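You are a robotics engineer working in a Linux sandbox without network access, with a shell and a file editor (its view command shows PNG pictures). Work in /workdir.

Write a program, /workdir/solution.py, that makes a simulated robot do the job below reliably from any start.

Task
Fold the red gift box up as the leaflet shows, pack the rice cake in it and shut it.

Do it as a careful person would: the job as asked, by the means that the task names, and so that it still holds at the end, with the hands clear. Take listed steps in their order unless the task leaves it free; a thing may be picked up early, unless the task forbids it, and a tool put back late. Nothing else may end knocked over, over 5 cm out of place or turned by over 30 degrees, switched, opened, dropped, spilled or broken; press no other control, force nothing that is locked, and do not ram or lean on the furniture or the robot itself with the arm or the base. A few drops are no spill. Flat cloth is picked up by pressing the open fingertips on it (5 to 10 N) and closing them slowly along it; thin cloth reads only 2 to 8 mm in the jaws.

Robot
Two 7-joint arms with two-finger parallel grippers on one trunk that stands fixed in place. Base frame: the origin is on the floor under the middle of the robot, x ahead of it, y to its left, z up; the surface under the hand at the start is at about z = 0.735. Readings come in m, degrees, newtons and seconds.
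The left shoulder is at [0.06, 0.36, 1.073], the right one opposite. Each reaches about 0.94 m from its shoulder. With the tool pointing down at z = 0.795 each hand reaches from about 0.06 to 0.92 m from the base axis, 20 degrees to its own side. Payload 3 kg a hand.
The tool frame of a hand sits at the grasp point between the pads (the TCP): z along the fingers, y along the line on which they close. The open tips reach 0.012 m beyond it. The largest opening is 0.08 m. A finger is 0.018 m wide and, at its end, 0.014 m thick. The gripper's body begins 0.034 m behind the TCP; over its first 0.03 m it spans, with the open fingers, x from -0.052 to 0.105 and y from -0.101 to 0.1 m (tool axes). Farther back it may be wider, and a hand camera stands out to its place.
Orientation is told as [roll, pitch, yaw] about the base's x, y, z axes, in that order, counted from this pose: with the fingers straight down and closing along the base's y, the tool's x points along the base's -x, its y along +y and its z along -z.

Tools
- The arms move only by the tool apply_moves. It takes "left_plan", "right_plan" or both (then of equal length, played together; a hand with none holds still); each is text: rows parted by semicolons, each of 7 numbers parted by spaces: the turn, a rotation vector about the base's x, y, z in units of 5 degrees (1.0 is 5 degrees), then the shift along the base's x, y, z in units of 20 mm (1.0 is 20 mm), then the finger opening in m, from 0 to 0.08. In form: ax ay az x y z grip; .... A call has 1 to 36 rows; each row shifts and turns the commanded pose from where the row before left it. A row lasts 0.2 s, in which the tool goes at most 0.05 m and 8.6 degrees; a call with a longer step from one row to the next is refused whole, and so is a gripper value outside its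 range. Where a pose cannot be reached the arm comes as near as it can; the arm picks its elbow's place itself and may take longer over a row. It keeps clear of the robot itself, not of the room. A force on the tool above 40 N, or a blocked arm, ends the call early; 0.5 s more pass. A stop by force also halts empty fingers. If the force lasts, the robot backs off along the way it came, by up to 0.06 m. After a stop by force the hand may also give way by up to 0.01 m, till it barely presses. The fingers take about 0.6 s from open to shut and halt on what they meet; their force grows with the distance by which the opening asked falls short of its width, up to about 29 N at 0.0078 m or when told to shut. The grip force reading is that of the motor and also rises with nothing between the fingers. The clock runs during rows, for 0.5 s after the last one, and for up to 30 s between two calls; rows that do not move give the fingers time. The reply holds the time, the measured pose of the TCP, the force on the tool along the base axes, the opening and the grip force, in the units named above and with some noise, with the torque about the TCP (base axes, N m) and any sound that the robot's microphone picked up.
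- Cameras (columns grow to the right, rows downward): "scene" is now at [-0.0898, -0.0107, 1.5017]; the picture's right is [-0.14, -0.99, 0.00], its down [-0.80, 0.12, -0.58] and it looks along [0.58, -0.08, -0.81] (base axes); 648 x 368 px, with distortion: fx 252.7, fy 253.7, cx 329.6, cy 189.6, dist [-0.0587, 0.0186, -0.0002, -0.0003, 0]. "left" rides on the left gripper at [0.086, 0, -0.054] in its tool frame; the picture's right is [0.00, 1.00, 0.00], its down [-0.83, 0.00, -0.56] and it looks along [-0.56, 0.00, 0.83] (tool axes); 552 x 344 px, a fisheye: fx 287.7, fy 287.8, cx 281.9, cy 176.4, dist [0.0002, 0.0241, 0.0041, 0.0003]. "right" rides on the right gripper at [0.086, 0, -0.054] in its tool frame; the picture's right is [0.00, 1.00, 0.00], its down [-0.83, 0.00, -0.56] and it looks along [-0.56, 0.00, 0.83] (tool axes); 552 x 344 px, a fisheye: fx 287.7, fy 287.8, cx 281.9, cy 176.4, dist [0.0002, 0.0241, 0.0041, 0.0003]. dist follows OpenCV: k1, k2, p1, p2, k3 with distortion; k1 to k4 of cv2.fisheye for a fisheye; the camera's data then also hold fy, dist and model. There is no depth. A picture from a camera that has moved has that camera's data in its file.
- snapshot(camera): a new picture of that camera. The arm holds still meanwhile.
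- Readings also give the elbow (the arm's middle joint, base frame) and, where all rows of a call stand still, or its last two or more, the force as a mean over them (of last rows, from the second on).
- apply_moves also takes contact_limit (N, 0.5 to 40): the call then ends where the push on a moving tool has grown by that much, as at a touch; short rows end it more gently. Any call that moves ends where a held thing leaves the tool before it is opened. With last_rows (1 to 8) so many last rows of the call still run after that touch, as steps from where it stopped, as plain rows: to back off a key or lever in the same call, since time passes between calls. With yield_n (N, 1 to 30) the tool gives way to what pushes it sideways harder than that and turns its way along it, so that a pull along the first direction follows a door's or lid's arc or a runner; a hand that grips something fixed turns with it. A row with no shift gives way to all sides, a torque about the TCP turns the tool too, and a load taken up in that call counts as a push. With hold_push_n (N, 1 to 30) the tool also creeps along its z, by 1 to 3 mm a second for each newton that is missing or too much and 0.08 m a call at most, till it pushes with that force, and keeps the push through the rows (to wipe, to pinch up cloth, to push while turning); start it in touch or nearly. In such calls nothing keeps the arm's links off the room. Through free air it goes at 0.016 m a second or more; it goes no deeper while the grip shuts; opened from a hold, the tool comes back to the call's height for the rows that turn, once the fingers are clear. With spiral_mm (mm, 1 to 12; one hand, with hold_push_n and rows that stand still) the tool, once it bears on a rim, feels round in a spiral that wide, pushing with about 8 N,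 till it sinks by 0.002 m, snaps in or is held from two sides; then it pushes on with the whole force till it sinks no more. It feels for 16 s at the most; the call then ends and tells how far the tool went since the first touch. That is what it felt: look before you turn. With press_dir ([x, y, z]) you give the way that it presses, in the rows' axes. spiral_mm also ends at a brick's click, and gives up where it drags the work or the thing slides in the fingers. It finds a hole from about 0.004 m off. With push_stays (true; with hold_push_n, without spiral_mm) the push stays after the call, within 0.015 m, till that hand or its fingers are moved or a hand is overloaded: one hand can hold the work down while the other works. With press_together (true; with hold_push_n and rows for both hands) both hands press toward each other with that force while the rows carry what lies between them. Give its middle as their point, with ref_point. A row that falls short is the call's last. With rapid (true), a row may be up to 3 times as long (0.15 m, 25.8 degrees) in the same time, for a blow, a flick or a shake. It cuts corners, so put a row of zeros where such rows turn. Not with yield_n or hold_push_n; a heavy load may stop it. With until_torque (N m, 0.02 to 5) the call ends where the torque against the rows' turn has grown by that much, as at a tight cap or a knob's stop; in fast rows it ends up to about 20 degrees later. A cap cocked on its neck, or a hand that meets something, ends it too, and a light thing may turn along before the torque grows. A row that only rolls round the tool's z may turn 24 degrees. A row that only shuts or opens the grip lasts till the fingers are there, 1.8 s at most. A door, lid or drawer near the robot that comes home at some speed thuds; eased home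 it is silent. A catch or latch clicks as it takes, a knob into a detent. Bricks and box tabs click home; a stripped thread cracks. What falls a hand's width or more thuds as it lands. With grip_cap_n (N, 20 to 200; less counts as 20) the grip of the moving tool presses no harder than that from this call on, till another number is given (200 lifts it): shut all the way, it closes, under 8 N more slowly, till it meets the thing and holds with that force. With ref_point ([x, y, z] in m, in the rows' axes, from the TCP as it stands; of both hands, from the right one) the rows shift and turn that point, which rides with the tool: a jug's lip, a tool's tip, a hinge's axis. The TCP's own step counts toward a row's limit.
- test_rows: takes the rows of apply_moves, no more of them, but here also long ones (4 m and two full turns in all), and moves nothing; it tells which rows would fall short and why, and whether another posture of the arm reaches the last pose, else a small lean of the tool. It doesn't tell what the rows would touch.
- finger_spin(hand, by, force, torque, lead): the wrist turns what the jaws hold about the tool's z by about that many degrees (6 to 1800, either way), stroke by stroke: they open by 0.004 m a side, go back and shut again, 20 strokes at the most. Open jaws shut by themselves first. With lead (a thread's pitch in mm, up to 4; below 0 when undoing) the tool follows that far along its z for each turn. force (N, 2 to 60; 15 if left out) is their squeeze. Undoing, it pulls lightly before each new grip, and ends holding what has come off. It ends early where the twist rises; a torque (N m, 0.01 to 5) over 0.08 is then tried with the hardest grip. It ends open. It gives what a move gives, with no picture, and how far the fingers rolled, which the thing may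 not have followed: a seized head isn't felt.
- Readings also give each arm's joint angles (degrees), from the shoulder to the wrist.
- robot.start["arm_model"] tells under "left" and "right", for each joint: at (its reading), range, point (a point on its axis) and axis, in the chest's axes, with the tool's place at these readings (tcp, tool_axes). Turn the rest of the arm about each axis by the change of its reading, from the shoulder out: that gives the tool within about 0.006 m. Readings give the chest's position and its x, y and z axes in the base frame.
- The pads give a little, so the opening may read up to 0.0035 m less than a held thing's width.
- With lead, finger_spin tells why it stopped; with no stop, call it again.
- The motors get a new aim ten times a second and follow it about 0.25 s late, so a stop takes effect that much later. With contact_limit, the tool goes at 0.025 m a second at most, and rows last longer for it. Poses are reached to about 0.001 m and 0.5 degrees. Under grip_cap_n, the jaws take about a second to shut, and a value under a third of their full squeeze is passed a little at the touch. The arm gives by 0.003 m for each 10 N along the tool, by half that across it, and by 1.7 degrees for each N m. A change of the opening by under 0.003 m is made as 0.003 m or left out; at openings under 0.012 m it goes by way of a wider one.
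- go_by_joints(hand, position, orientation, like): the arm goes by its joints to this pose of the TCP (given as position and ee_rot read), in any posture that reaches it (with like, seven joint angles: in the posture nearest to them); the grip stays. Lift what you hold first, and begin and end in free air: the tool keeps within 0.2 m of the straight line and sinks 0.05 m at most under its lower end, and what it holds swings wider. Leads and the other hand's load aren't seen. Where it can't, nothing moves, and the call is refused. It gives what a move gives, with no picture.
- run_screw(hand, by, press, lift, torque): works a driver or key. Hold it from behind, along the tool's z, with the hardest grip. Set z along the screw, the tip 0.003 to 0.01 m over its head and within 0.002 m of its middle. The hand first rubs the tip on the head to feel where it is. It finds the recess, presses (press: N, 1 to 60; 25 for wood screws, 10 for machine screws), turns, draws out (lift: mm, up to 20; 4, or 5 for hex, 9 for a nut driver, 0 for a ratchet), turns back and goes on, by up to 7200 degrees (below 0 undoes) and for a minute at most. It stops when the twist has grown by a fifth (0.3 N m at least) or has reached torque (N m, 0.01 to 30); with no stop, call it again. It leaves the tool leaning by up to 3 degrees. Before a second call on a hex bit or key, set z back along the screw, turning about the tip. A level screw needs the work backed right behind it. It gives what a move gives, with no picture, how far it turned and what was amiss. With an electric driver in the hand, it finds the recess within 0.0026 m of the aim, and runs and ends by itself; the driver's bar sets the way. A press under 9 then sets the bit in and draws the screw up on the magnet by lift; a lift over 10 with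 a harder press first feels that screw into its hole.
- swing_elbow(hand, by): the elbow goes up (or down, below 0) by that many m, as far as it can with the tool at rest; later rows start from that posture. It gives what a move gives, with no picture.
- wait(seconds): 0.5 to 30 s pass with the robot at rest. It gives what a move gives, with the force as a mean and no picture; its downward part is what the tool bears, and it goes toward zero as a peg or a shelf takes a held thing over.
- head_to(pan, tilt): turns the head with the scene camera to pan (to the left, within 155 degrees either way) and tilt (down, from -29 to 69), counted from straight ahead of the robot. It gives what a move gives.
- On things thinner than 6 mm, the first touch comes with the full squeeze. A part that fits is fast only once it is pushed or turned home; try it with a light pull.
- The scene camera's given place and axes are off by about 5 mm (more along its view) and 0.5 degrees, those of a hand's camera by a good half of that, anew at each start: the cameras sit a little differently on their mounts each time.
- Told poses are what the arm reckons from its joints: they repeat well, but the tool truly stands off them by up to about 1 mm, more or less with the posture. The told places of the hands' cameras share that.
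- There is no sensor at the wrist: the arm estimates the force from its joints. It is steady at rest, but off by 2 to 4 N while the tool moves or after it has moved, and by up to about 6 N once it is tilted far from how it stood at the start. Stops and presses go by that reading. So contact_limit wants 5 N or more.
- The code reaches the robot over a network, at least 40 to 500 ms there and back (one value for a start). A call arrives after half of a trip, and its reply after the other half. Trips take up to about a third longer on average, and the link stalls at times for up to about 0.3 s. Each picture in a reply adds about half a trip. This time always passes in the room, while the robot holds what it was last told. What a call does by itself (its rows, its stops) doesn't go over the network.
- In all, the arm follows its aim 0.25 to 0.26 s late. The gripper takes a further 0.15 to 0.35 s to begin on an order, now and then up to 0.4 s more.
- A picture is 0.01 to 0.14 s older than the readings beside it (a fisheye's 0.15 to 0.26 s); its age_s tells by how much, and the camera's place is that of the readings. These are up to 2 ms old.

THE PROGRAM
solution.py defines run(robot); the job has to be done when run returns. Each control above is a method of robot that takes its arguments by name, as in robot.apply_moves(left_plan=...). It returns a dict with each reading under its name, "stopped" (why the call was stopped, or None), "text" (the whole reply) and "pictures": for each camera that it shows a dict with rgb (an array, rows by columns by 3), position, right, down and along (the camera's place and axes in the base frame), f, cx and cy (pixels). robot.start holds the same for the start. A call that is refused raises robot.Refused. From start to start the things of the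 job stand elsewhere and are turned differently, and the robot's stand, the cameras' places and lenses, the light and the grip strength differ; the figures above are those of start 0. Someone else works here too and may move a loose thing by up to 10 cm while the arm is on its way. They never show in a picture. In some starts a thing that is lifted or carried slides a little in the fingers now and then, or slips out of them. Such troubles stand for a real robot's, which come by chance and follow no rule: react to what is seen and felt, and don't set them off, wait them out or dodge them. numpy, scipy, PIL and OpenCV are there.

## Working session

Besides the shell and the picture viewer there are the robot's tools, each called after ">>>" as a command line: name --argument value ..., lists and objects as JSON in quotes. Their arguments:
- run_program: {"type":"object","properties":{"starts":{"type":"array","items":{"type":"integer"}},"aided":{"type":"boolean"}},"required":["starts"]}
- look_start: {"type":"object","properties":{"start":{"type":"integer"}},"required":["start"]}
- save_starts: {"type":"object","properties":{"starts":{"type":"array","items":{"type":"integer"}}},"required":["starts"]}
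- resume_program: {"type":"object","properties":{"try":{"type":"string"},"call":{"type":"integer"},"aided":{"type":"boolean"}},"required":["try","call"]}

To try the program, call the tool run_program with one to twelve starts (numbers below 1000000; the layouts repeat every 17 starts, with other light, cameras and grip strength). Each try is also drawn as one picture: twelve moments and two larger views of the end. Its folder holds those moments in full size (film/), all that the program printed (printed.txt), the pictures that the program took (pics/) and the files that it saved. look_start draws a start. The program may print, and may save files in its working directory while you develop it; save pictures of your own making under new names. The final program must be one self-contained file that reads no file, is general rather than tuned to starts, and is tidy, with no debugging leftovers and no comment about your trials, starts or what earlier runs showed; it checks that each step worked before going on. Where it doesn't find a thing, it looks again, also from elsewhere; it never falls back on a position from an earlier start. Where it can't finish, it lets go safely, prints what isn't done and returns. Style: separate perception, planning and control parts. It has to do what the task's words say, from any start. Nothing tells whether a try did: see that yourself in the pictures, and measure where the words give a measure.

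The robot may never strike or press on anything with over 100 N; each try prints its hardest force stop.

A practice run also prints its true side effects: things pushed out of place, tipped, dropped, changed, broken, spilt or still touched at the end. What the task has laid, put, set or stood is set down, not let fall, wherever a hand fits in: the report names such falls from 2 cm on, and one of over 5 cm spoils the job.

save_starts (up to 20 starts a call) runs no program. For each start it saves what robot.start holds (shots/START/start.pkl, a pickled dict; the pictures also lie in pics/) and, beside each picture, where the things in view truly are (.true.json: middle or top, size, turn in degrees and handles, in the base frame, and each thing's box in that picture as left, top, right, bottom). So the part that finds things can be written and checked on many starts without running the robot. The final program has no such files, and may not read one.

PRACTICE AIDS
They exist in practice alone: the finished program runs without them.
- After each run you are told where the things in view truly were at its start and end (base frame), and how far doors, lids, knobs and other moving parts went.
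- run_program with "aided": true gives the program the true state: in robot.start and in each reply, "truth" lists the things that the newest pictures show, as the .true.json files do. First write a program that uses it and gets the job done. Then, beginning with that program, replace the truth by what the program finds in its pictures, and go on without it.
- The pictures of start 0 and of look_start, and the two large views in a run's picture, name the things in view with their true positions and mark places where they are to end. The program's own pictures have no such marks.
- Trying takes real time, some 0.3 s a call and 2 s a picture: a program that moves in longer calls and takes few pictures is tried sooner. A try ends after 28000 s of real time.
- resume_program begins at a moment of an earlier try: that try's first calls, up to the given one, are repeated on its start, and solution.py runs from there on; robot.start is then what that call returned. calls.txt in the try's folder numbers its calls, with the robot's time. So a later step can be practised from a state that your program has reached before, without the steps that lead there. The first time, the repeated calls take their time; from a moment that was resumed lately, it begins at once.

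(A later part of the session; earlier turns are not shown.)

```bash
cd /workdir; cat src/a_control.py
```

```text
"""Fold the gift box as its leaflet shows, pack the rice cake and shut the lid.

Lengths are in mm and angles in degrees unless they go to the robot. Work is planned in the box
frame: origin on the board under the middle of the box floor, u toward the lid, v to the left, z up.
"""
import re
from collections import namedtuple

import cv2
import numpy as np
from scipy import ndimage, optimize
from scipy.spatial.transform import Rotation

HANDS = ("left", "right")
FINGERS_DOWN = np.diag([-1.0, 1.0, -1.0])
TIP = 12.2  # how far the fingertips reach beyond the TCP

Pose = namedtuple("Pose", "point axes gap")


class Trouble(Exception):
    """A step did not go as planned."""


def turn(axis, angle):
    return Rotation.from_euler(axis, angle, degrees=True).as_matrix()


def cos_sin(angle):
    return np.cos(np.radians(angle)), np.sin(np.radians(angle))


def steps(start, end, size=12):
    return np.linspace(start, end, int(np.ceil(abs(end - start) / size)) + 1)


def angle_between(axes, other):
    return np.degrees(np.arccos(np.clip((np.trace(axes @ other.T) - 1) / 2, -1, 1)))


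class Frame:
    """A level frame on the board. Mirrored, it swaps left and right, hands included."""

    def __init__(self, origin, yaw, side=1):
        self.origin, self.yaw, self.side = np.array(origin, float), yaw, side
        self.flip = np.diag([1.0, side, 1.0])
        self.axes = turn("z", yaw) @ self.flip

    def mirrored(self, side=-1):
        return Frame(self.origin, self.yaw, self.side * side)

    def moved(self, u=0.0, v=0.0, z=0.0, yaw=0.0):
        return Frame(self.to_base((u, v, z)), self.yaw + self.side * yaw, self.side)

    def to_base(self, points):
        return np.asarray(points, float) @ self.axes.T + self.origin

    def from_base(self, points):
        return (np.asarray(points, float) - self.origin) @ self.axes

    def hand(self, name):
        return name if self.side > 0 else HANDS[name == "left"]

    def pose_to_base(self, pose):
        return Pose(self.to_base(pose.point), self.axes @ pose.axes @ self.flip, pose.gap)

    def pose_from_base(self, pose):
        return Pose(self.from_base(pose.point), self.axes.T @ pose.axes @ self.flip, pose.gap)


# ---------------------------------------------------------------------------------------------
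# Control
# ---------------------------------------------------------------------------------------------

FAST, BRISK, FOLD, SLOW = 45, 22, 10, 4  # mm a row
ROW_TURN, CALL_ROWS = 8.3, 36

Beat = namedtuple("Beat", "step rows ways free")


def beat(step=FAST, rows=1, **ways):
    """One stretch that both hands play together; each way is a pose or a list of poses."""
    return Beat(step, rows, {hand: [way] if isinstance(way, Pose) else list(way) for hand, way in ways.items()}, False)


def fly(**ways):
    """A first beat through free air, on which an arm may take up another posture."""
    return beat(**ways)._replace(free=True)


def tilt_and_twist(axes):
    rotation = Rotation.from_matrix(axes @ FINGERS_DOWN)
    _, _, z, w = rotation.as_quat()
    twist = (2 * np.arctan2(z, w) + np.pi) % (2 * np.pi) - np.pi
    return np.append((rotation * Rotation.from_euler("z", -twist)).as_rotvec()[:2], twist)


def blend(start, end, share):
    """A pose between two others; the hand never twists the far way round, where the wrist's range ends."""
    x, y, twist = (1 - share) * tilt_and_twist(start.axes) + share * tilt_and_twist(end.axes)
    axes = (Rotation.from_rotvec([x, y, 0]) * Rotation.from_euler("z", twist)).as_matrix() @ FINGERS_DOWN
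    return Pose(start.point + share * (end.point - start.point), axes, end.gap)


def refined(way):
    return [way[0]] + [blend(a, b, share) for a, b in zip(way, way[1:])
                       for share in np.linspace(0, 1, 2 + int(angle_between(a.axes, b.axes) / 20))[1:]]


def rows_along(way, step):
    """How many rows it takes to reach each pose of a way from its first."""
    legs = [max(np.linalg.norm(b.point - a.point) / step, angle_between(a.axes, b.axes) / ROW_TURN, 1e-6)
            for a, b in zip(way, way[1:])]
    return np.concatenate([[0], np.cumsum(legs)])


def sample(way, marks, count):
    poses = []
    for mark in np.linspace(0, marks[-1], count + 1)[1:]:
        leg = min(np.searchsorted(marks, mark - 1e-9), len(way) - 1)
        poses.append(blend(way[leg - 1], way[leg], (mark - marks[leg - 1]) / (marks[leg] - marks[leg - 1])))
    return poses


def row_text(start, end):
    swing = Rotation.from_matrix(end.axes @ start.axes.T).as_rotvec(degrees=True)
    numbers = [*swing / 5, *(end.point - start.point) / 20, end.gap / 1000]
    return " ".join(f"{number:.5f}" for number in numbers)


class Arm:
    """Kinematics of one arm, for many postures at once."""

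    def __init__(self, start, hand):
        model, chest = start["arm_model"][hand], np.array(start["chest position"])
        to_base = np.array(start["chest axes"]).T
        self.home, self.limits = np.radians(model["at"]), np.radians(model["range"]).T
        self.points = (np.array(model["point"]) @ to_base.T + chest) * 1000
        self.axes = np.array(model["axis"]) @ to_base.T
        self.axes /= np.linalg.norm(self.axes, axis=1, keepdims=True)
        self.tcp = (to_base @ model["tcp"] + chest) * 1000
        self.tool = to_base @ np.array(model["tool_axes"]).T
        self.outward = 1 if hand == "left" else -1

    def forward(self, joints):
        """The joints' points and axes, the TCP and the tool's axes."""
        swing, shift = np.eye(3) + np.zeros((len(joints), 3, 3)), np.zeros((len(joints), 3))
        points, axes = [], []
        for point, axis, angle in zip(self.points, self.axes, (joints - self.home).T):
            points.append(swing @ point + shift)
            axes.append(swing @ axis)
            swing = swing @ Rotation.from_rotvec(angle[:, None] * axis).as_matrix()
            shift = points[-1] - swing @ point
        return np.stack(points, 1), np.stack(axes, 1), swing @ self.tcp + shift, swing @ self.tool

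    def reach(self, pose, joints, rounds, plane=None):
        """Least-motion steps toward the pose, as the controller takes them; a plane's normal also places the elbow."""
        for _ in range(rounds):
            points, axes, tcp, tool = self.forward(joints)
            error = np.hstack([(pose.point - tcp) / 300, Rotation.from_matrix(pose.axes @ tool.transpose(0, 2, 1)).as_rotvec()])
            rates = np.dstack([np.cross(axes, tcp[:, None] - points) / 300, axes])
            if plane is not None:
                lift = np.einsum("njk,nk->nj", np.cross(axes, points[:, 3:4] - points), plane) * (np.arange(7) < 3)
                error = np.column_stack([error, np.einsum("nk,nk->n", points[:, 0] - points[:, 3], plane) / 300])
                rates = np.dstack([rates, lift / 300])
            gram = rates.transpose(0, 2, 1) @ rates + 1e-4 * np.eye(error.shape[1])
            step = (rates @ np.linalg.solve(gram, error[..., None]))[..., 0]
            joints = joints + step / np.maximum(1, np.abs(step).max(1, keepdims=True) / 0.3)
        return joints, np.linalg.norm(error, axis=1)

    def swivel_axes(self, wrist):
        """The outward and upward directions across the line from the shoulder to the wrist."""
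        along = wrist - self.points[0]
        level = np.cross([0, 0, 1], along)
        up = np.cross(along, level)
        return self.outward * level / np.linalg.norm(level, axis=-1, keepdims=True), up / np.linalg.norm(up, axis=-1, keepdims=True)

    def swivel(self, joints):
        """How far the elbow is swung outward from upright."""
        points = self.forward(joints)[0]
        out, up = (((points[:, 3] - points[:, 0]) * axis).sum(1) for axis in self.swivel_axes(points[:, 4]))
        return np.degrees(np.arctan2(out, up))

    def swung(self, pose, joints, swivel):
        """The postures with the tool still at the pose and the elbow swung to the given angles, which must be near."""
        out, up = self.swivel_axes(self.forward(joints)[0][:, 4])
        c, s = cos_sin(np.reshape(swivel, (-1, 1)))
        return self.reach(pose, joints, 4, c * out - s * up)[0]

    def swings(self, pose, joints):
        """For each posture, itself and those to which the elbow can be swung without meeting a limit or flipping the wrist."""
        found = [joints]
        for step in (-10, 10):
            now = joints
            for _ in range(7):
                swivel = self.swivel(now) + step
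                then = self.swung(pose, now, swivel)
                free = (self.room(then) > np.minimum(0.5, self.room(now))) & (np.abs(then - now).max(1) < 0.5)
                now = np.where((free & (np.abs(swivel - 55) < np.maximum(40, np.abs(swivel - step - 55))))[:, None], then, now)
                found.append(now)
        return np.stack(found, 1)

    def elbow_out(self, pose):
        """A posture for the pose from which the elbow can be swung without passing over the shoulder."""
        heading = -self.outward * np.degrees(np.arctan2(*(pose.point - self.points[0])[1::-1]))
        joints = self.reach(pose, np.radians([[heading - 60, 45, 80, 130, -45, 65, 0]]), 30)[0]
        for swivel in steps(self.swivel(joints)[0], 20):
            joints = self.swung(pose, joints, swivel)
        joints[:, 6] = (joints[:, 6] - self.limits[0, 6]) % (2 * np.pi) + self.limits[0, 6]
        return joints

    def room(self, joints):
        """The least distance of a joint from its limit, or of the wrist from lying straight, in tens of degrees."""
        low, high = self.limits
        return np.degrees(np.minimum(np.minimum(joints - low, high - joints).min(1), joints[:, 5])) / 10

    def follow(self, joints, poses):
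        """Where each posture ends after the poses, and its ease on the way: from 1 on, it has room and keeps the elbow out."""
        ease = np.full(len(joints), np.inf)
        for pose in poses:
            before, (joints, error) = joints, self.reach(pose, joints, 3)
            ease = np.min([ease, self.room(joints), 3 - error / 0.004, 3.2 - np.degrees(np.abs(joints - before)).max(1) / 10,
                           self.swivel(joints) / 12], axis=0)
        return joints, ease


class Arms:
    """Plays planned beats on the robot and keeps track of where both hands were sent."""

    def __init__(self, robot):
        self.robot, self.reply = robot, robot.start
        self.arm = {hand: Arm(robot.start, hand) for hand in HANDS}
        self.aim = {hand: self.measured(hand) for hand in HANDS}
        self.heard = ""

    def call(self, control, **arguments):
        try:
            self.reply = getattr(self.robot, control)(**arguments)
        except self.robot.Refused as refusal:
            raise Trouble(str(refusal)) from refusal
        self.heard += self.reply["text"].partition("heard:")[2]

    def measured(self, hand):
        axes = Rotation.from_euler("xyz", self.reply[hand + "_ee_rot"], degrees=True).as_matrix() @ FINGERS_DOWN
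        return Pose(np.array(self.reply[hand + "_position"]) * 1000, axes, float(np.clip(self.gap(hand), 0, 80)))

    def gap(self, hand):
        return self.reply[hand + "_finger_gap"] * 1000

    def grip(self, hand):
        return self.reply[hand + "_grip_force"]

    def force(self, hand):
        return np.array(self.reply[hand + "_force"])

    def joints(self, hand):
        return np.radians([self.reply[hand + "_joint angles"]])

    def aimed(self, frame):
        return {hand: frame.pose_from_base(self.aim[frame.hand(hand)]) for hand in HANDS}

    def settle(self, hand):
        """Takes the hand's pose as its aim, which is what the controller does at a stop and at a release."""
        self.aim[hand] = self.measured(hand)._replace(gap=self.aim[hand].gap)

    def tracks(self, frame, beats):
        """The pose of each hand after every row, beginning with the one it starts from."""
        tracks = {hand: [self.aim[hand]] for hand in HANDS}
        for step, least, ways, _ in beats:
            ways = {frame.hand(hand): refined([tracks[frame.hand(hand)][-1]] + [frame.pose_to_base(pose) for pose in way])
                    for hand, way in ways.items()}
            marks = {hand: rows_along(way, step) for hand, way in ways.items()}
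            count = max([least] + [int(np.ceil(mark[-1] - 0.01)) for mark in marks.values()])
            for hand, track in tracks.items():
                track += sample(ways[hand], marks[hand], count) if hand in ways else [track[-1]] * count
        return tracks

    def play(self, frame, beats, later=(), **options):
        """Later beats are not played, but the elbows are placed to suit them too."""
        free = beats[0].free
        flight = len(self.tracks(frame, beats[:1])["left"]) if free and len(beats) + len(later) > 1 else 0
        hands = {frame.hand(hand) for each in (*beats, *later) for hand in each.ways}
        tracks = self.tracks(frame, [*beats, *later])
        whole = all([self.place_elbow(hand, tracks[hand], 1 if free else 0.3, flight) for hand in sorted(hands)])
        for hand in map(frame.hand, beats[0].ways if free else ()):
            if np.linalg.norm(self.force(hand)) < 7:
                self.settle(hand)
        self.send(self.tracks(frame, beats if whole else beats[:1]), options)
        if not whole:
            tracks = self.tracks(frame, [*beats[1:], *later])
            for hand in sorted(hands):
                self.place_elbow(hand, tracks[hand], 1, 0)
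            self.send(self.tracks(frame, beats[1:]), options)

    def place_elbow(self, hand, track, enough, flight):
        """Swings the elbow, with the tool at rest, to where the arm follows the track best.

        Tells whether that will do, or another swing is due after the first poses of the track, the flight.
        """
        arm, joints = self.arm[hand], self.joints(hand)
        if track[-1] is track[0] or arm.swivel(joints)[0] < 4 or arm.follow(joints, track[1:])[1][0] >= enough:
            return True
        postures = arm.swings(track[0], joints)[0]
        ease, whole = arm.follow(postures, track)[1], True
        if flight and ease.max() < 1:
            landed, first = arm.follow(postures, track[:flight])
            second = arm.follow(arm.swings(track[flight - 1], landed).reshape(-1, 7), track[flight - 1:])[1]
            in_two = np.minimum(first, second.reshape(len(postures), -1).max(1))
            if in_two.max() > ease.max() + 0.2:
                ease, whole = in_two, False
        rise = arm.forward(postures)[0][:, 3, 2] - arm.forward(joints)[0][0, 3, 2]
        best = np.argmax(np.minimum(ease, 1.8) + 0.2 * (np.abs(rise) < 1) - arm.swivel(postures) / 400)
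        if abs(rise[best]) >= 1:
            self.call("swing_elbow", hand=hand, by=float(rise[best]) / 1000)
            self.settle(hand)
        return whole

    def send(self, tracks, options):
        """Card that gives way in the jaws is reported as a thing lost, and a hand that presses may be stopped by a jolt:
        the rows go on after the first kind of stop, and once after the second.
        """
        jolts = 0
        while len(tracks["left"]) > 1:
            parts = {hand: track[:CALL_ROWS + 1] for hand, track in tracks.items()}
            moving = [hand for hand, part in parts.items() if part[-1] is not part[0]] or HANDS
            self.call("apply_moves", **options, **{hand + "_plan": ";".join(map(row_text, parts[hand], parts[hand][1:])) for hand in moving})
            stop = self.reply["stopped"] or ""
            self.aim = {hand: part[-1] for hand, part in parts.items()}
            if not stop and "out of reach" not in self.reply["text"]:
                tracks = {hand: track[CALL_ROWS:] for hand, track in tracks.items()}
                continue
            rows = min([len(parts["left"]) - 1] + [int(row) for row in re.findall(r"row (\d+)", stop)])
            self.aim = {hand: self.measured(hand)._replace(gap=parts[hand][rows].gap) for hand in HANDS}
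            jolts += "held thing left" not in stop
            if not stop or jolts > 1:
                raise Trouble(stop or "a hand fell short")
            reached = rows - np.argmin([sum(np.linalg.norm(parts[hand][row].point - self.aim[hand].point) for hand in moving).round()
                                        for row in range(rows, 0, -1)])
            tracks = {hand: [self.aim[hand]] + [blend(self.aim[hand], track[reached], share) for share in (1 / 3, 2 / 3)] + track[reached:]
                      for hand, track in tracks.items()}

    def spread_elbows(self):
        for hand, pose in self.aim.items():
            angles = Rotation.from_matrix(pose.axes @ FINGERS_DOWN).as_euler("xyz", degrees=True)
            self.call("go_by_joints", hand=hand, position=list(pose.point / 1000), orientation=list(angles),
                      like=list(np.degrees(self.arm[hand].elbow_out(pose)[0])))
```

```bash
cd /workdir; cat src/b_perception.py
```

```text
# ---------------------------------------------------------------------------------------------
# Perception
# ---------------------------------------------------------------------------------------------

TABLE_TOP, BOARD = 735.0, 9.0  # the table's height, the board's thickness
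CARD = 2.8
HALF_WIDTH, HALF_LENGTH, WALL, LID = 46.5, 98.3, 59.0, 89.8
CAKE_SIZE = np.array([142.0, 46.0, 41.0])

Panel = namedtuple("Panel", "parent pivot axis outline")
Box = namedtuple("Box", "frame angles")
Cake = namedtuple("Cake", "centre yaw pitch")


def blank_panels():
    """The flat blank, parents first. Each outline's last and first corners bound its crease; a positive angle folds it up."""
    def across(half):
        return half + [(u, -v) for u, v in half[::-1]]
    panels = {
        "floor": Panel(None, None, None, across([(-HALF_WIDTH, HALF_LENGTH), (HALF_WIDTH, HALF_LENGTH)])),
        "front wall": Panel("floor", (-HALF_WIDTH, 0), (0, 1), across([(-HALF_WIDTH, 95), (-105, 95), (-105, 10), (-95.5, 5)])),
        "back wall": Panel("floor", (HALF_WIDTH, 0), (0, -1), across([(HALF_WIDTH, 95), (105.3, 95)])),
        "lid": Panel("back wall", (105.3, 0), (0, -1), across([(105.3, 87), (195.1, 87)])),
        "tuck flap": Panel("lid", (195.1, 0), (0, -1), across([(195.1, 82), (225, 82), (234, 80), (241, 75), (245.3, 67), (246.4, 59)])),
    }
    ear = [(49.5, 95), (49.5, 132), (52.5, 136), (86.5, 136), (102.2, 111), (102.2, 95)]
    for hand, side in zip(HANDS, (1, -1)):
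        for name, parent, outline in (
                ("front ear", "front wall", [(-u, v) for u, v in ear]),
                ("back ear", "back wall", ear),
                ("lid wing", "lid", [(108, 87), (110, 99), (116, 110), (125, 120), (135.5, 129), (148, 135.5), (170, 135.5), (187.3, 87)]),
                ("outer wall", "floor", [(46.4, HALF_LENGTH), (47.6, 157.4), (-47.6, 157.4), (-46.4, HALF_LENGTH)]),
                ("wall top", f"{hand} outer wall", [(43.2, 157.4), (43.2, 164.2), (-43.2, 164.2), (-43.2, 157.4)]),
                ("inner wall", f"{hand} wall top", [(43, 164.2), (40.5, 221.5), (-40.5, 221.5), (-43, 164.2)])):
            panels[f"{hand} {name}"] = Panel(parent, (0, side * outline[0][1]), (side, 0), [(u, side * v) for u, v in outline])
    return panels


PANELS = blank_panels()
CREASES = list(PANELS)[1:]
FLAT = dict.fromkeys(CREASES, 0.0)


class Rim:
    """Points along the outlines of all panels of the flat blank."""

    def __init__(self):
        rows = []
        for owner, panel in enumerate(PANELS.values()):
            corners = np.array(panel.outline, float)
            for a, b in zip(corners, np.roll(corners, -1, 0)):
                along = (b - a) / np.linalg.norm(b - a)
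                outward = np.array([along[1], -along[0]]) * np.sign(cv2.contourArea(corners.astype(np.float32), True))
                for index, point in enumerate(np.linspace(a, b, int(np.linalg.norm(b - a) / 6) + 2, endpoint=False)):
                    beyond = tuple(point + 0.5 * outward)
                    joined = [max(owner, number) for number, other in enumerate(PANELS.values())
                              if cv2.pointPolygonTest(np.float32(other.outline), beyond, False) >= 0]
                    rows.append((*point, 0, *along, 0, *outward, 0, owner, max(joined, default=0), index > 0))
        rows = np.array(rows)
        self.points, self.along, self.outward = rows[:, 0:3], rows[:, 3:6], rows[:, 6:9]
        self.owner, self.joint, self.straight = rows[:, 9].astype(int), rows[:, 10].astype(int), rows[:, 11] > 0
        self.cut = self.joint == 0
        self.splits = np.flatnonzero(np.diff(self.owner)) + 1
        lines = {"floor": set()}
        for name in CREASES:
            lines[name] = lines[PANELS[name].parent] | {name}
        self.moved_by = np.array([[crease in line for crease in CREASES] for line in lines.values()])[self.owner]


RIM = Rim()


class Shape:
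    """The panels of a box where they stand in the base frame."""

    def __init__(self, box):
        placed = {"floor": (box.frame.axes, box.frame.to_base((0, 0, CARD / 2)))}
        self.creases = []
        for name in CREASES:
            panel = PANELS[name]
            (axes, origin), pivot, axis = placed[panel.parent], np.array([*panel.pivot, 0.0]), np.array([*panel.axis, 0.0])
            folded = axes @ cv2.Rodrigues(axis * np.radians(box.angles[name]))[0]
            placed[name] = folded, origin + axes @ pivot - folded @ pivot
            self.creases.append((origin + axes @ pivot, axes @ axis))
        self.axes, self.origins = (np.array(part) for part in zip(*placed.values()))
        self.normals = self.axes[RIM.owner, :, 2]
        self.middle = self.turned(RIM.points) + self.origins[RIM.owner]
        mitres = np.tan(np.radians([0, *(min(box.angles[name], 100) for name in CREASES)]) / 2)[RIM.joint, None]
        self.inward = (self.normals - mitres * self.turned(RIM.outward)) * CARD / 2

    def turned(self, vectors):
        return np.einsum("nij,nj->ni", self.axes[RIM.owner], vectors)

    def faces(self, place):
        """The rim points on those sides of the card that face a camera."""
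        return self.middle + self.inward * np.sign(((place - self.middle) * self.normals).sum(1, keepdims=True))

    def hidden(self, place, points, owners):
        """Which points lie behind another panel."""
        hidden = np.zeros(len(points), bool)
        for index, (panel, axes, origin) in enumerate(zip(PANELS.values(), self.axes, self.origins)):
            eye, ends = (place - origin) @ axes, (points - origin) @ axes
            behind = np.flatnonzero((ends[:, 2] * np.sign(eye[2]) < 0) & (owners != index))
            spots = eye[:2] + (ends[behind, :2] - eye[:2]) * (eye[2] / (eye[2] - ends[behind, 2:]))
            corners = cv2.convexHull(np.float32(panel.outline))[:, 0]
            sides, offsets = np.roll(corners, -1, 0) - corners, spots[:, None] - corners
            hidden[behind] |= (sides[:, 0] * offsets[..., 1] > sides[:, 1] * offsets[..., 0]).all(1)
        return hidden


class View:
    """A picture, sorted into colours, with its camera. The mount is that camera's error: a shift and a turn in its own axes."""

    def __init__(self, picture, mount):
        self.picture, self.mount = picture, mount
        self.told = np.array([picture[axis] for axis in ("right", "down", "along")])
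        r, g, b = cv2.split(cv2.GaussianBlur(np.float32(picture["rgb"]), (0, 0), 0.6))
        self.tone = g - 0.47 * r
        self.red = (self.tone < 0) & (r > 14)
        self.green = (g > 0.92 * r) & (b < 0.74 * g) & (g > 14)
        self.wood = (self.tone > 0) & (b < 0.8 * g) & (r > 14) & ~self.green
        self.pale = self.wood & (g > 0.68 * r)

    @property
    def place(self):
        return np.array(self.picture["position"]) * 1000 + self.mount[:3] @ self.told

    def project(self, points):
        picture, k = self.picture, self.picture["dist"]
        x, y, z = np.moveaxis((points - self.place) @ self.told.T @ cv2.Rodrigues(self.mount[3:])[0], -1, 0)
        if picture.get("model") == "fisheye":
            radius = np.hypot(x, y) + 1e-9
            angle = np.arctan2(radius, z)
            scale = angle * np.polyval([*k[3::-1], 1], angle ** 2) / radius
            x, y = x * scale, y * scale
        else:
            x, y = x / np.maximum(z, 1), y / np.maximum(z, 1)
            square = x * x + y * y
            scale = np.polyval([k[4], k[1], k[0], 1], square) + 2 * k[2] * y + 2 * k[3] * x
            x, y = x * scale + k[3] * square, y * scale + k[2] * square
        return np.clip(np.stack([picture["f"] * x + picture["cx"], picture["fy"] * y + picture["cy"]], -1), -3000, 3000).astype(np.float32)

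    def read(self, layer, points):
        """A layer of the picture at a grid of points; zero outside it."""
        return cv2.remap(np.float32(layer), self.project(points), None, cv2.INTER_LINEAR)

    def mask(self, polygons):
        mask = np.zeros(self.red.shape, np.uint8)
        for polygon in polygons:
            cv2.fillPoly(mask, [np.int32(polygon * 16)], 1, shift=4)
        return mask

    def covered(self, shape):
        return self.mask(np.split(self.project(shape.faces(self.place)), RIM.splits))

    def edges(self, shape, reach):
        """Looks across the card's edges in sight for where red gives way to wood, or to the tan of a cut edge.

        Gives the rim points that were found, their places, the directions across, how far out the edges lie and how surely.
        """
        faces, outward = shape.faces(self.place), shape.turned(RIM.outward)
        distance = np.linalg.norm(faces - self.place, axis=1)
        rays, pixel = (faces - self.place) / distance[:, None], distance / self.picture["f"]
        across = np.cross(shape.turned(RIM.along), rays)
        slant = np.linalg.norm(across, axis=1)
        across *= (np.sign((across * outward).sum(1)) / (slant + 1e-9))[:, None]
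        beyond = faces + across * np.maximum(2.0, 2 * pixel)[:, None]
        bare = self.read(self.covered(shape), beyond[None])[0] < 0.1
        cut_shows = RIM.cut & ((outward * rays).sum(1) * CARD < -1.2 * pixel)
        chosen = np.flatnonzero(RIM.straight & (bare | cut_shows) & (distance > 35) & (slant > 0.3) & (np.abs((shape.normals * rays).sum(1)) > 0.12))
        chosen = chosen[~shape.hidden(self.place, faces[chosen], RIM.owner[chosen])]
        step = np.maximum(0.8 * pixel[chosen], reach / 12)
        offsets = step[:, None] * np.arange(-14, 15)
        lines = faces[chosen, None] + offsets[..., None] * across[chosen, None]
        tone, red, wood = (self.read(layer, lines) if len(chosen) else offsets for layer in (self.tone, self.red, self.wood))
        rise = tone[:, 2:] - tone[:, :-2]
        peaks = (rise[:, 1:-1] >= rise[:, :-2]) & (rise[:, 1:-1] > rise[:, 2:]) & (red[:, :-4] > 0.6) & (wood[:, 4:] > 0.6)
        nearness = 1 - (offsets[:, 2:-2] / np.maximum(reach, 2.5 * step)[:, None]) ** 2
        merit = np.where(peaks, np.sqrt(np.maximum(rise[:, 1:-1], 0)) * nearness, 0)
        found = np.flatnonzero(merit.max(1) > 0)
        best = merit[found].argmax(1)
        before, peak, after = (rise[found, best + index] for index in range(3))
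        offset = offsets[found, best + 2] + step[found] * (after - before) / (4 * peak - 2 * after - 2 * before)
        chosen = chosen[found]
        return chosen, faces[chosen], across[chosen], offset, np.hypot(0.7, 0.5 * pixel[chosen])


def climb(score, start, strides, rounds):
    """Pattern search: each number is moved by its stride for as long as the score rises, then the strides are halved."""
    best, top = np.array(start, float), score(start)
    for scale in 0.5 ** np.arange(rounds):
        rising = True
        while rising:
            rising = False
            for move in np.vstack([np.diag(strides), -np.diag(strides)]) * scale:
                while (value := score(best + move)) > top:
                    best, top, rising = best + move, value, True
    return best


def overlap(box, views):
    """How much of what the box would cover in the pictures is red, and how much is wood, in square mm."""
    shape, areas = Shape(box), np.zeros(2)
    for view in views:
        distance = np.linalg.norm(shape.middle - view.place, axis=1)
        if distance.min() > 45:
            covered = view.covered(shape).view(bool)
            areas += np.array([np.count_nonzero(covered & view.red), np.count_nonzero(covered & view.wood)]) * (distance.mean() / view.picture["f"]) ** 2
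    return areas


def silhouette(box, views):
    red, wood = overlap(box, views)
    return red - wood


def search_crease(box, views, crease):
    """The angle of one crease that suits the silhouettes best; where they do not tell, it stays as it was thought to be."""
    guess = box.angles[crease]
    options = [box._replace(angles={**box.angles, crease: angle}) for angle in guess + np.arange(-96, 97, 6) if -70 <= angle <= 135]
    return max(options, key=lambda option: silhouette(option, views) - 2 * abs(option.angles[crease] - guess))


def search_place(box, views, span):
    """The place within a span of the expected one that suits the silhouettes best."""
    def score(move):
        return silhouette(box._replace(frame=box.frame.moved(move[0], move[1], yaw=move[2])), views)
    grid = np.arange(-span, span + 1, 30)
    u, v, yaw = climb(score, max(((u, v, 0) for u in grid for v in grid), key=score), (12, 12, 8), 3)
    return box._replace(frame=box.frame.moved(u, v, yaw=yaw))


def fit_box(box, views, loose=(), mounts=(), reaches=(12, 7, 4, 2.5)):
    """Moves the box, its creases and the given camera mounts so that its edges lie where the pictures show them.

    Loose creases are trusted less than the others. Also gives how many edge points agree in the end.
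    """
    doubt = np.array([8, 8, 3] + [15 if crease in loose else 2 for crease in CREASES] + [3, 3, 3, 0.006, 0.006, 0.006] * len(mounts))
    change = np.concatenate([np.zeros(3 + len(CREASES)), *mounts])
    fitted = box
    for reach in reaches:
        shape, rates, errors = Shape(fitted), [], []
        pivots, axes = np.array(shape.creases).transpose(1, 0, 2)
        for view in views:
            chosen, points, across, offset, noise = view.edges(shape, reach)
            spin = np.cross(points - fitted.frame.origin, across)[:, 2:]
            folds = (np.cross(points[:, None] - pivots, across[:, None]) * axes).sum(2) * RIM.moved_by[chosen]
            camera = -np.hstack([across @ view.told.T, np.cross(points - view.place, across) @ view.told.T])
            columns = [across @ box.frame.axes[:, :2], np.radians(spin), np.radians(folds)] + [camera * (view.mount is mount) for mount in mounts]
            rates.append(np.hstack(columns) / noise[:, None])
            errors.append(offset / noise)
        rates, errors, step = np.vstack(rates), np.concatenate(errors), np.zeros(len(change))
        for _ in range(4):
            weighted = rates.T / (1 + ((errors - rates @ step) / (0.4 * reach)) ** 2) ** 2 / 3
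            step = np.linalg.solve(weighted @ rates + np.diag(doubt ** -2.0), weighted @ errors - change / doubt ** 2)
        change += step
        fitted = Box(box.frame.moved(*change[:2], yaw=change[2]), {crease: box.angles[crease] + fold for crease, fold in zip(CREASES, change[3:])})
        for mount, error in zip(mounts, change[3 + len(CREASES):].reshape(-1, 6)):
            mount[:] = error
    return fitted, np.count_nonzero(np.abs(errors - rates @ step) < 1.5)


def plan_view(views, layer, frame, us, vs, z):
    """The share of the pictures that show a colour at each point of a level grid."""
    grid = frame.to_base(np.stack(np.meshgrid(us, vs, [z], indexing="ij"), -1)[:, :, 0])
    return (sum(view.read(getattr(view, layer), grid) for view in views)
            / (sum(view.read(view.red | view.wood | view.green, grid) for view in views) + 0.01))


GROUND = Frame((0, 0, TABLE_TOP + BOARD), 0)
GROUND_GRID = np.arange(100, 1100, 5.0), np.arange(-700, 700, 5.0)


def find_blank(views):
    """Matches the flat blank's outline, turned every way, with the red on the table."""
    red = plan_view(views, "red", GROUND, *GROUND_GRID, CARD)
    matches = []
    for yaw in range(-90, 91, 5):
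        pattern = np.zeros((111, 111), np.float32)
        for panel in PANELS.values():
            cv2.fillPoly(pattern, [np.int32((np.array(panel.outline) @ turn("z", yaw)[:2, :2].T / 5 + 55)[:, ::-1].round())], 1)
        _, match, _, (column, row) = cv2.minMaxLoc(cv2.matchTemplate(red, 2 * pattern - cv2.dilate(pattern, np.ones((9, 9))), cv2.TM_CCORR))
        matches.append((match / pattern.sum(), GROUND_GRID[0][row + 55], GROUND_GRID[1][column + 55], yaw))
    match, x, y, yaw = max(matches)
    return Box(GROUND.moved(x, y, yaw=yaw), FLAT) if match > 0.5 else None
```

```bash
cd /workdir; cat src/c_plan.py
```

```text
# ---------------------------------------------------------------------------------------------
# Planning
# ---------------------------------------------------------------------------------------------

FRONT, BACK = (-HALF_WIDTH, CARD / 2), (HALF_WIDTH, CARD / 2)  # (u, z) of the two long creases


def attitude(yaw=0.0, back=0.0, side=0.0):
    """Tool axes. At yaw 0 the jaws close along v with the camera in front; the wrist leans to +u by back, to +v by side."""
    return turn("y", back) @ turn("x", -side) @ turn("z", yaw) @ FINGERS_DOWN


def put(spot, point, axes, gap):
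    """The pose that brings a spot of the tool to a point."""
    return Pose(np.asarray(point, float) - axes @ np.asarray(spot, float), axes, gap)


def pad(finger, point, axes, gap):
    """The end of the pad of the finger on the tool's +y (1) or -y (-1) side is at the point."""
    return put((0, finger * gap / 2, TIP), point, axes, gap)


def tips(point, axes, gap):
    """The fingertips stand on the point, with their lowest corner at its height."""
    corners = np.array([(x, y, z) for x, z in ((-9, 8.5), (-5.5, TIP), (5.5, TIP), (9, 8.5))
                        for y in (-gap / 2 - 13, gap / 2 + 13)])
    pose = put((0, 0, TIP), point, axes, gap)
    return shifted(pose, z=point[2] - (corners @ axes[2] + pose.point[2]).min())


def shifted(pose, u=0.0, v=0.0, z=0.0):
    return pose._replace(point=pose.point + (u, v, z))


def drawn_back(pose, distance):
    return pose._replace(point=pose.point - distance * pose.axes[:, 2])


def at_height(pose, z):
    return shifted(pose, z=z - pose.point[2])


def about(crease, radius, elevation, v):
    """A point at that radius from a long crease; elevation counts from +u."""
    c, s = cos_sin(elevation)
    return np.array([crease[0] + radius * c, v, crease[1] + radius * s])


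def mirror(pose):
    flip = np.diag([1.0, -1.0, 1.0])
    return Pose(flip @ pose.point, flip @ pose.axes @ flip, pose.gap)


def both(step, way, rows=1):
    """The right hand goes the way, and the left one its mirror image."""
    return beat(step, rows, right=way, left=[mirror(pose) for pose in way])


def survey(view):
    """Both hands look down on the blank: first from the front, then from the sides."""
    pose = (tips((20, -150, 240), attitude(back=15), 76), tips((50, -175, 200), attitude(90), 76))[view]
    return [both(FAST, [pose])._replace(free=True)]


def slide_forward(distance):
    """Both hands push the far edges of the lid wings."""
    def pushers(u, z):
        return dict(left=tips((u, 110, z), attitude(-90, back=-12), 4), right=tips((u, -110, z), attitude(90, back=-12), 4))
    touch = 197
    return [fly(**pushers(touch + 6, 60)), beat(BRISK, **pushers(touch + 6, 8)), beat(SLOW, **pushers(touch + 6, -0.6)),
            beat(7, **pushers(touch - distance, -0.6)), beat(BRISK, **pushers(touch - distance + 4, 20))]


def swung(pose, pivot, axis, angle):
    """The pose after a turn about a line through the pivot."""
    swing = turn(axis, angle)
    return Pose(swing @ (pose.point - pivot) + pivot, swing @ pose.axes, pose.gap)


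def wall_grip(angle, v, gap=0, reach=40):
    """Jaws astride the front wall, which stands at that angle from flat."""
    return Pose(about(FRONT, reach, 180 - angle, v), attitude(-90, back=angle - 90), gap)


def front_scoop(u, z, back=-26, side=0):
    return pad(-1, (u, 18, z), attitude(-90, back, side), 24)


def floor_holder(u, z):
    return tips((u, -95, z), attitude(back=30), 76)


def scoop_arc(crease, radius, end):
    start = [front_scoop(-104, -3), front_scoop(-100, 0, -28), front_scoop(-97, 5, -32)]
    arc = [front_scoop(*about(crease, radius, 180 - a, 0)[::2], -32, np.interp(a, (25, 90), (0, 18))) for a in steps(600 / radius, end)]
    return start, arc


def ease_back_crease(now):
    """With the back wall held down, lifting the front edge off the board's step leaves the lid standing clear of the board."""
    start, arc = scoop_arc(BACK, 142, 52)
    down = [shifted(pose, u=-3) for pose in arc[::-1]] + [front_scoop(-110, -3)]
    return [fly(left=[at_height(now["left"], 70), front_scoop(-112, 40)],
                right=[at_height(now["right"], 60), tips((120, -130, 50), attitude(45, back=15), 76), floor_holder(70, 30)]),
            beat(BRISK, left=front_scoop(-112, 6), right=floor_holder(70, 6)),
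            beat(SLOW, left=front_scoop(-112, -3), right=floor_holder(70, -2)),
            beat(SLOW, left=start), beat(BRISK, left=arc), beat(BRISK, left=down),
            beat(BRISK, right=[floor_holder(70, 22), floor_holder(12, 22), floor_holder(12, 6)]), beat(SLOW, right=floor_holder(12, -4.5))]


def fold_front_wall():
    start, arc = scoop_arc(FRONT, 50, 132)
    return [beat(SLOW, left=start), beat(FOLD, left=arc), beat(rows=2),
            beat(BRISK, left=arc[::-1][:7] + [front_scoop(-90, 66, -32, 10)])]


def hold_side_flap():
    def holder(z):
        return tips((-4, 166, z), attitude(-90, side=24), 46)
    return [fly(left=[shifted(holder(90), u=-60, v=-30), holder(40)]), beat(BRISK, left=holder(6)), beat(SLOW, left=holder(-2))]


def fold_back_wall():
    def pusher(radius, elevation):
        return put((9, 0, TIP), about(BACK, radius, elevation, 20), attitude(back=18), 76)
    arc = [pusher(196, 9)] + [pusher(182, a) for a in steps(20, 140)]
    return [fly(right=[floor_holder(12, 30), shifted(pusher(208, 22), u=-90, v=-60, z=40), shifted(pusher(208, 22), z=25)]),
            beat(BRISK, right=pusher(208, 9)),
            beat(FOLD, right=arc[:2]), beat(30, right=arc[2:]), beat(rows=2),
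            beat(right=arc[::-1][:6] + [pusher(228, 72)])]


def take_front_wall(now, angle, v):
    grip = wall_grip(angle, v, 30, reach=32)
    return [fly(left=[at_height(now["left"], 100), drawn_back(grip, 70)], right=tips((60, -220, 200), attitude(), 76)),
            beat(BRISK, left=grip), beat(left=grip._replace(gap=0))]


def ear_point(end, wall, fold, along, up):
    """A point of the right ear of the front (-1) or back (1) wall: along from its hinge, up from the wall's foot."""
    (cw, sw), (cf, sf) = cos_sin(wall), cos_sin(fold)
    return np.array([end * (HALF_WIDTH + up * cw - along * sf * sw), -95 - along * cf, CARD / 2 + up * sw + along * sf * cw])


def fold_ear(end, wall):
    """The pad of the outer finger meets the free edge of the front (-1) or back (1) ear aslant and sweeps it round."""
    slant = 45 if end > 0 else 35
    axes = attitude(end * slant, back=-10 if end > 0 else 0, side=-6)

    def pusher(fold):
        along, up = np.interp(fold, (45, 90), (40, 32)), np.interp(fold, (45, 90), (30, 24))
        return pad(-1, ear_point(end, wall, fold, along, up) - (0, 0, 9), axes, 40)
    c, s = cos_sin(slant)
    start = shifted(pusher(0), u=end * 12 * s, v=-12 * c)
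    arc = [pusher(fold) for fold in steps(0, 130 if end > 0 else 122, 15)]
    return [fly(right=at_height(start, 95)), beat(BRISK, right=start), beat(FOLD, right=arc), beat(),
            beat(BRISK, right=arc[::-1][:5] + [shifted(arc[3], u=end * 4, v=-4)]), beat(right=at_height(arc[3], 95))]


def carry(now, u, v, yaw):
    return [beat(BRISK, left=shifted(swung(now["left"], np.zeros(3), "z", yaw), u, v))]


def beside(radius, elevation, inward=0.0, z=CARD / 2):
    """A point at that radius from a line along the right side; elevation counts from outward."""
    c, s = cos_sin(elevation)
    return np.array([0, -HALF_LENGTH + inward - radius * c, z + radius * s])


def raise_side(now, pivot, tilt):
    """The left hand tips the box about a line at v = pivot, so that the right one gets a pad under the side flap and folds it up."""
    def scoop(point):
        return pad(-1, point, attitude(side=-27), 44)
    tipped = swung(now["left"], np.array([0, pivot, 0]), "x", -tilt)
    arc = [scoop(beside(np.interp(a, (20, 90), (112, 100)), a)) for a in steps(16, 106)]
    return [fly(right=[at_height(now["right"], 100), scoop((0, -240, 70))]), beat(BRISK, left=tipped, right=scoop((0, -238, 12))),
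            beat(FOLD, right=scoop((0, -217, 14))), beat(FOLD, left=now["left"], right=arc[0]), beat(BRISK, right=arc), beat(),
            beat(BRISK, right=arc[::-1][:5] + [scoop(beside(135, 45))])]


def let_go_front(now):
    opened = now["left"]._replace(gap=30)
    return [beat(left=opened), beat(left=[drawn_back(opened, 50), tips((-20, 230, 170), attitude(-45), 40)])]


def lid_grip(wall, lid, gap, low=False):
    """The left jaws astride the left edge of the lid; they reach past the wing at its upper end."""
    along, v, lean = (62, 85, 45) if low else (70, 80, 50)
    return Pose(on_lid(wall, lid, along, 0, v), attitude(90, back=90 - lid, side=lean), gap)


def take_lid(now, wall, lid, low=False):
    grip = lid_grip(wall, lid, 46, low)
    return [fly(left=[at_height(now["left"], 190), drawn_back(grip, 70)]), beat(BRISK, left=grip), beat(left=grip._replace(gap=0))]


def set_gap(now, hand, gap):
    return [beat(**{hand: now[hand]._replace(gap=gap)})]


def retake_lid(wall, lid):
    return [beat(FOLD, left=lid_grip(wall, lid, 30)), beat(left=lid_grip(wall, lid, 0))]


def swing_lid(now, angle):
    return [beat(FOLD, left=[swung(now["left"], about(BACK, 0, 0, 0), "y", -a) for a in steps(0, angle)[1:]])]


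def let_go_lid(now):
    opened = now["left"]._replace(gap=40)
    return [beat(left=opened), beat(left=drawn_back(opened, 70))]


def palm(u, v, z, lean=10, back=-23):
    """The inner edge of the right palm, where it meets the back of the rear finger, is at the point."""
    return put((-20, -25, -34), (u, v, z), attitude(90, back=back, side=-lean), 0)


def bar_side(now):
    """The palm lays the side flap over while the fingers right the front wall; the wall top then locks both ears.

    The hand leans toward the robot until it is down, or the wall's edge would jam on the finger's sloping back.
    """
    rise = [palm(-88, v, z, 14, 0) for v, z in ((-230, 58), (-204, 58), (-184, 76), (-160, 88), (-125, 88))]
    return [fly(right=[at_height(now["right"], 130), at_height(rise[0], 80)]), beat(BRISK, right=rise), beat(BRISK, right=palm(-98, -100, 86)),
            beat(FOLD, right=palm(-98, -77, 86)), beat(FOLD, right=palm(-44, -75, 89)), beat(FOLD, right=palm(-42, -72, 69, 5)),
            beat(SLOW, right=[palm(-37, -70, 65, 2, -10), palm(-35, -68, 62, 0, 0), palm(-35, -64, 55, 0, 0)]), beat()]


def lift_bar(now):
    return [beat(FOLD, right=shifted(now["right"], u=-12, z=3)), beat(BRISK, right=[palm(-64, -90, 100, 8, 0), palm(-75, -170, 130, 8, 0)])]


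ROLL_U = -15


def side_jaws(inward, z, side, gap):
    return put((0, 0, TIP), beside(0, 0, inward, z) + (ROLL_U, 0, 0), attitude(side=side), gap)


def roll_side(pinned):
    """The back of the inner finger rolls the flap over the ears, until the jaws stand astride the double wall.

    A flap that the ears pin down is first lifted with the jaws shut, so that the outer finger clears the board.
    """
    def pusher(point, lean=15, gap=64):
        return put((0, gap / 2 + 13, TIP), point + (ROLL_U, 0, 0), attitude(side=-lean), gap)
    if pinned:
        rise = [pusher(beside(np.interp(a, (20, 55), (116, 104)), a), np.interp(a, (30, 70), (30, 15)), 0) for a in steps(7, 70, 9)]
        lift = [beat(FOLD, right=rise[:3]), beat(BRISK, right=rise[3:]), beat(right=pusher(beside(104, 74)), rows=3)]
    else:
        rise = [pusher(beside(104, a)) for a in steps(30, 74)]
        lift = [beat(BRISK, right=rise)]
    over = [pusher(beside(np.interp(a, (90, 180), (44, 50)), a, 3.4, 62)) for a in steps(100, 180, 20)]
    return [fly(right=[at_height(shifted(rise[0], v=-34), 150), shifted(rise[0], v=-24)]), *lift, beat(BRISK, right=pusher(beside(104, 88))),
            beat(FOLD, right=over), beat(right=side_jaws(15, 47, -13, 48), rows=3),
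            beat(FOLD, right=[side_jaws(17, 38, -10, 48), side_jaws(14, 22, 0, 48)])]


DOUBLE_WALL = 9.3


def seat_side():
    return [beat(FOLD, right=side_jaws(5, 22, 0, 24), rows=3)]


def squeeze_side(gap, z=22):
    """The jaws swing the inner wall up against the ears, which brings its tab over the slot."""
    return [beat(SLOW, right=side_jaws(4, z, 0, 15)), beat(right=side_jaws(4, z, 0, gap)), beat(rows=2)]


def press_side(gap, z):
    """The palm comes down on the wall top."""
    return [beat(2, right=side_jaws(4, z, 0, gap)), beat(rows=2)]


def clamp_side(now):
    grip = side_jaws(4, 26, 0, 32)
    return [fly(right=[tips((-10, -220, 150), attitude(40, side=-25), 32), shifted(drawn_back(grip, 80), u=-15, v=-50), drawn_back(grip, 60)]), beat(BRISK, right=grip), beat(right=grip._replace(gap=0))]


def leave_side(now):
    opened = now["right"]._replace(gap=24)
    return [beat(right=opened), beat(BRISK, right=drawn_back(opened, 50)), beat(right=[shifted(drawn_back(opened, 80), v=-60), PARKED])]


def on_lid(wall, lid, along, depth, v):
    """A point along the lid from its hinge and at a depth in front of its inner face; lid counts from +u."""
    c, s = cos_sin(lid)
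    return about(BACK, WALL, wall, v) + (along * c - depth * s, 0, along * s + depth * c)


PARKED = tips((0, -240, 170), attitude(70, side=-25), 40)


def park(now):
    return [beat(right=[at_height(now["right"], max(now["right"].point[2], 150)), PARKED])]


def push_lid_back(now, wall):
    def pusher(lid, depth=0):
        return put((-9, 0, TIP), on_lid(wall, lid, 116, depth, -60), attitude(), 0)
    arc = [pusher(lid) for lid in steps(wall, -12)]
    start = pusher(wall, 24)
    return [fly(right=[at_height(now["right"], 230), at_height(start, 230)]), beat(BRISK, right=start), beat(BRISK, right=arc), beat(),
            beat(BRISK, right=[pusher(lid) for lid in steps(0, 60)] + [pusher(60, 30)]), beat(right=[shifted(pusher(60, 30), v=-130), PARKED])]


def set_lid(now, wall, lid, stages):
    """The left hand, which holds the lid, takes the back wall and the lid through the stages, each a pair of angles."""
    def moved(to_wall, to_lid):
        pose = swung(now["left"], on_lid(wall, lid, 0, 0, 0), "y", lid - to_lid)
        return shifted(pose, *(on_lid(to_wall, lid, 0, 0, 0) - on_lid(wall, lid, 0, 0, 0)))
    stages = np.array([(wall, lid), *stages])
    return [beat(FOLD, left=[moved(*angles) for angles in np.linspace(a, b, 6)[1:]]) for a, b in zip(stages, stages[1:])]


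CAKE_GRIP_HEIGHT, CAKE_TILT = 6, 14


def take_cake(gap):
    """In a frame at the middle of the cake, with v along it."""
    def jaws(z, gap):
        return Pose(np.array([0, 0, z], float), attitude(-90), gap)
    return [fly(left=jaws(110, 72)), beat(BRISK, left=jaws(CAKE_GRIP_HEIGHT, 72)), beat(left=jaws(CAKE_GRIP_HEIGHT, gap)), beat(rows=3),
            beat(FOLD, left=jaws(30, gap)), beat(BRISK, left=jaws(120, gap))]


def lay_cake(gap):
    """The hand leans toward the robot to clear the lid, and goes down as far as the fingers fit between the walls."""
    low = Pose(np.array([7, 0, 45.0]), attitude(-90, back=-CAKE_TILT), gap)
    return [beat(30, left=shifted(low, u=-10, z=85)), beat(BRISK, left=shifted(low, z=40)), beat(FOLD, left=low), beat(left=low._replace(gap=48)),
            beat(BRISK, left=shifted(low._replace(gap=48), u=-10, z=70))]


def fold_wing(now, wall, lid):
    """The rear finger, reaching in from the side, sweeps the right wing round."""
    def pusher(depth, v):
        return put((-7, -30, TIP), on_lid(wall, lid, 54, depth, v), attitude(90, back=90 - lid, side=-52), 60)
    start = pusher(-25, -124)
    arc = [pusher(*spot) for spot in ((-3, -124), (18, -118), (32, -105), (38, -88), (35, -72), (30, -58))]
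    clear = drawn_back(now["right"], 60)
    return [fly(right=[clear, tips((clear.point[0], -170, 170), attitude(45, side=-25), 60), drawn_back(start, 50)]), beat(BRISK, right=start), beat(FOLD, right=arc), beat(),
            beat(BRISK, right=[arc[4], arc[3], pusher(36, -125)]), beat(right=drawn_back(pusher(36, -125), 50))]


def on_tuck(wall, lid, fold, radius, v):
    """A point on the outside of the tuck flap."""
    c, s = cos_sin(fold)
    return on_lid(wall, lid, LID + radius * c + CARD / 2 * s, radius * s - CARD / 2 * c, v)


def fold_tuck(wall, lid):
    """The front finger sweeps the tuck flap over; the other one stays behind the lid."""
    def pusher(fold):
        behind = np.interp(lid + fold, (150, 190), (13, 0))
        return put((0, -38 - behind, TIP), on_tuck(wall, lid, fold, 38, 30), attitude(-90), 76)
    arc = [pusher(fold) for fold in steps(0, 130, 15)]
    start = shifted(arc[0], u=14)
    return [fly(left=[shifted(start, v=150, z=50), shifted(start, z=50)]), beat(BRISK, left=start), beat(FOLD, left=arc), beat(),
            beat(BRISK, left=[pusher(100), pusher(70), shifted(pusher(70), z=25)])]


def take_side_wall(now):
    grip = Pose(np.array([-31, 95, 51.0]), attitude(back=-26), 28)
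    return [fly(left=[shifted(now["left"], u=-40, v=110), drawn_back(grip, 110), drawn_back(grip, 50)]), beat(BRISK, left=grip), beat(left=grip._replace(gap=0))]


def wing_jaws(wall, lid, outward=0.0):
    """The right hand is astride the lid's right edge: the outer fingertip presses the wing in, the inner one lies on the lid."""
    axes = turn("y", 0.45 * (90 - lid)) @ turn("z", -45) @ attitude(back=45)
    return pad(-1, on_lid(wall, lid, 58, 22, -84 - outward), axes, 35)


def take_wings(wall, lid):
    near = wing_jaws(wall, lid, 22)
    return [both(FAST, [drawn_back(near, 50)])._replace(free=True), both(BRISK, [near]), both(SLOW, [wing_jaws(wall, lid)])]


def wings_in(wall, start, end):
    return [both(SLOW + 2, [wing_jaws(wall, lid) for lid in steps(start, end, 8)[1:]])]


def crease_lid(wall):
    """The outer fingers pass outside the walls while the inner ones push the lid on, so that it stays down far enough to keep the wings in."""
    def jaws(lid, outward):
        pose = wing_jaws(wall, 147, outward)
        return shifted(pose, *(on_lid(wall, lid, 62, 0, 0) - on_lid(wall, 147, 62, 0, 0)))
    return [both(SLOW + 2, [jaws(147, 20), jaws(158, 26), jaws(166, 26)]), both(FOLD, [jaws(lid, 26) for lid in (150, 135, 120)]),
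            both(FAST, [drawn_back(jaws(115, 30), 50)])]


def hold_wall_top():
    def holder(z):
        return put((5.5, 0, TIP), (-8, 102.5, z), attitude(-90, side=22), 40)
    return [fly(left=shifted(holder(100), v=25)), beat(BRISK, left=holder(68)), beat(3, left=holder(54.5))]


RIDGE_GAP, RIDGE_LEAN = 31, 28


def ridge_jaws(wall, lid, fold, lean, gap, radius=38):
    """The right hand is astride the ridge between lid and tuck flap, with its front pad's end on the flap."""
    return pad(1, on_tuck(wall, lid, fold, radius, 5), attitude(90, back=-lean, side=-15), gap)


def take_ridge(wall, lid):
    """The front finger comes down on the tuck flap and folds it under the lid."""
    start = ridge_jaws(wall, lid, 64, RIDGE_LEAN, 56)
    arc = [ridge_jaws(wall, *angles, RIDGE_LEAN, 56) for angles in ((lid + 4, 80), (138, 95), (141, 110), (144, 122))]
    return [fly(right=drawn_back(start, 50)), beat(BRISK, right=drawn_back(start, 8)), beat(SLOW, right=[start, *arc])]


def lower_lid(wall):
    return [beat(SLOW, 2, right=ridge_jaws(wall, 146, 123, RIDGE_LEAN, 44)), beat(SLOW, 2, right=ridge_jaws(wall, 148, 124, RIDGE_LEAN, RIDGE_GAP)),
            beat(SLOW, right=ridge_jaws(wall, 153, 124, RIDGE_LEAN, RIDGE_GAP))]


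def tuck_in(wall):
    """The front finger stays over the front wall and guides the flap in, while the hand rocks back and its rear finger pushes the lid down."""
    def jaws(lid, fold, lean):
        radius = (RIDGE_GAP * cos_sin(180 - lid + lean)[1] - CARD / 2) / cos_sin(fold)[1]
        return ridge_jaws(wall, lid, fold, lean, RIDGE_GAP, radius)
    return [beat(SLOW, right=[jaws(*stage) for stage in ((158, 116, 24), (163, 106, 15), (168, 99, 6), (174, 94, -4))])]


def press_lid(now, z):
    """Without leaving the lid, the fingertips slide to its front edge and press it home."""
    def presser(u, z):
        return tips((u, 5, z), attitude(90, side=-15), RIDGE_GAP)
    return [beat(2, right=presser(-22, 64)), beat(2, right=presser(-22, z)), beat(rows=2), beat(SLOW, right=presser(-22, 68)), beat(BRISK, right=presser(-22, 110))]
```

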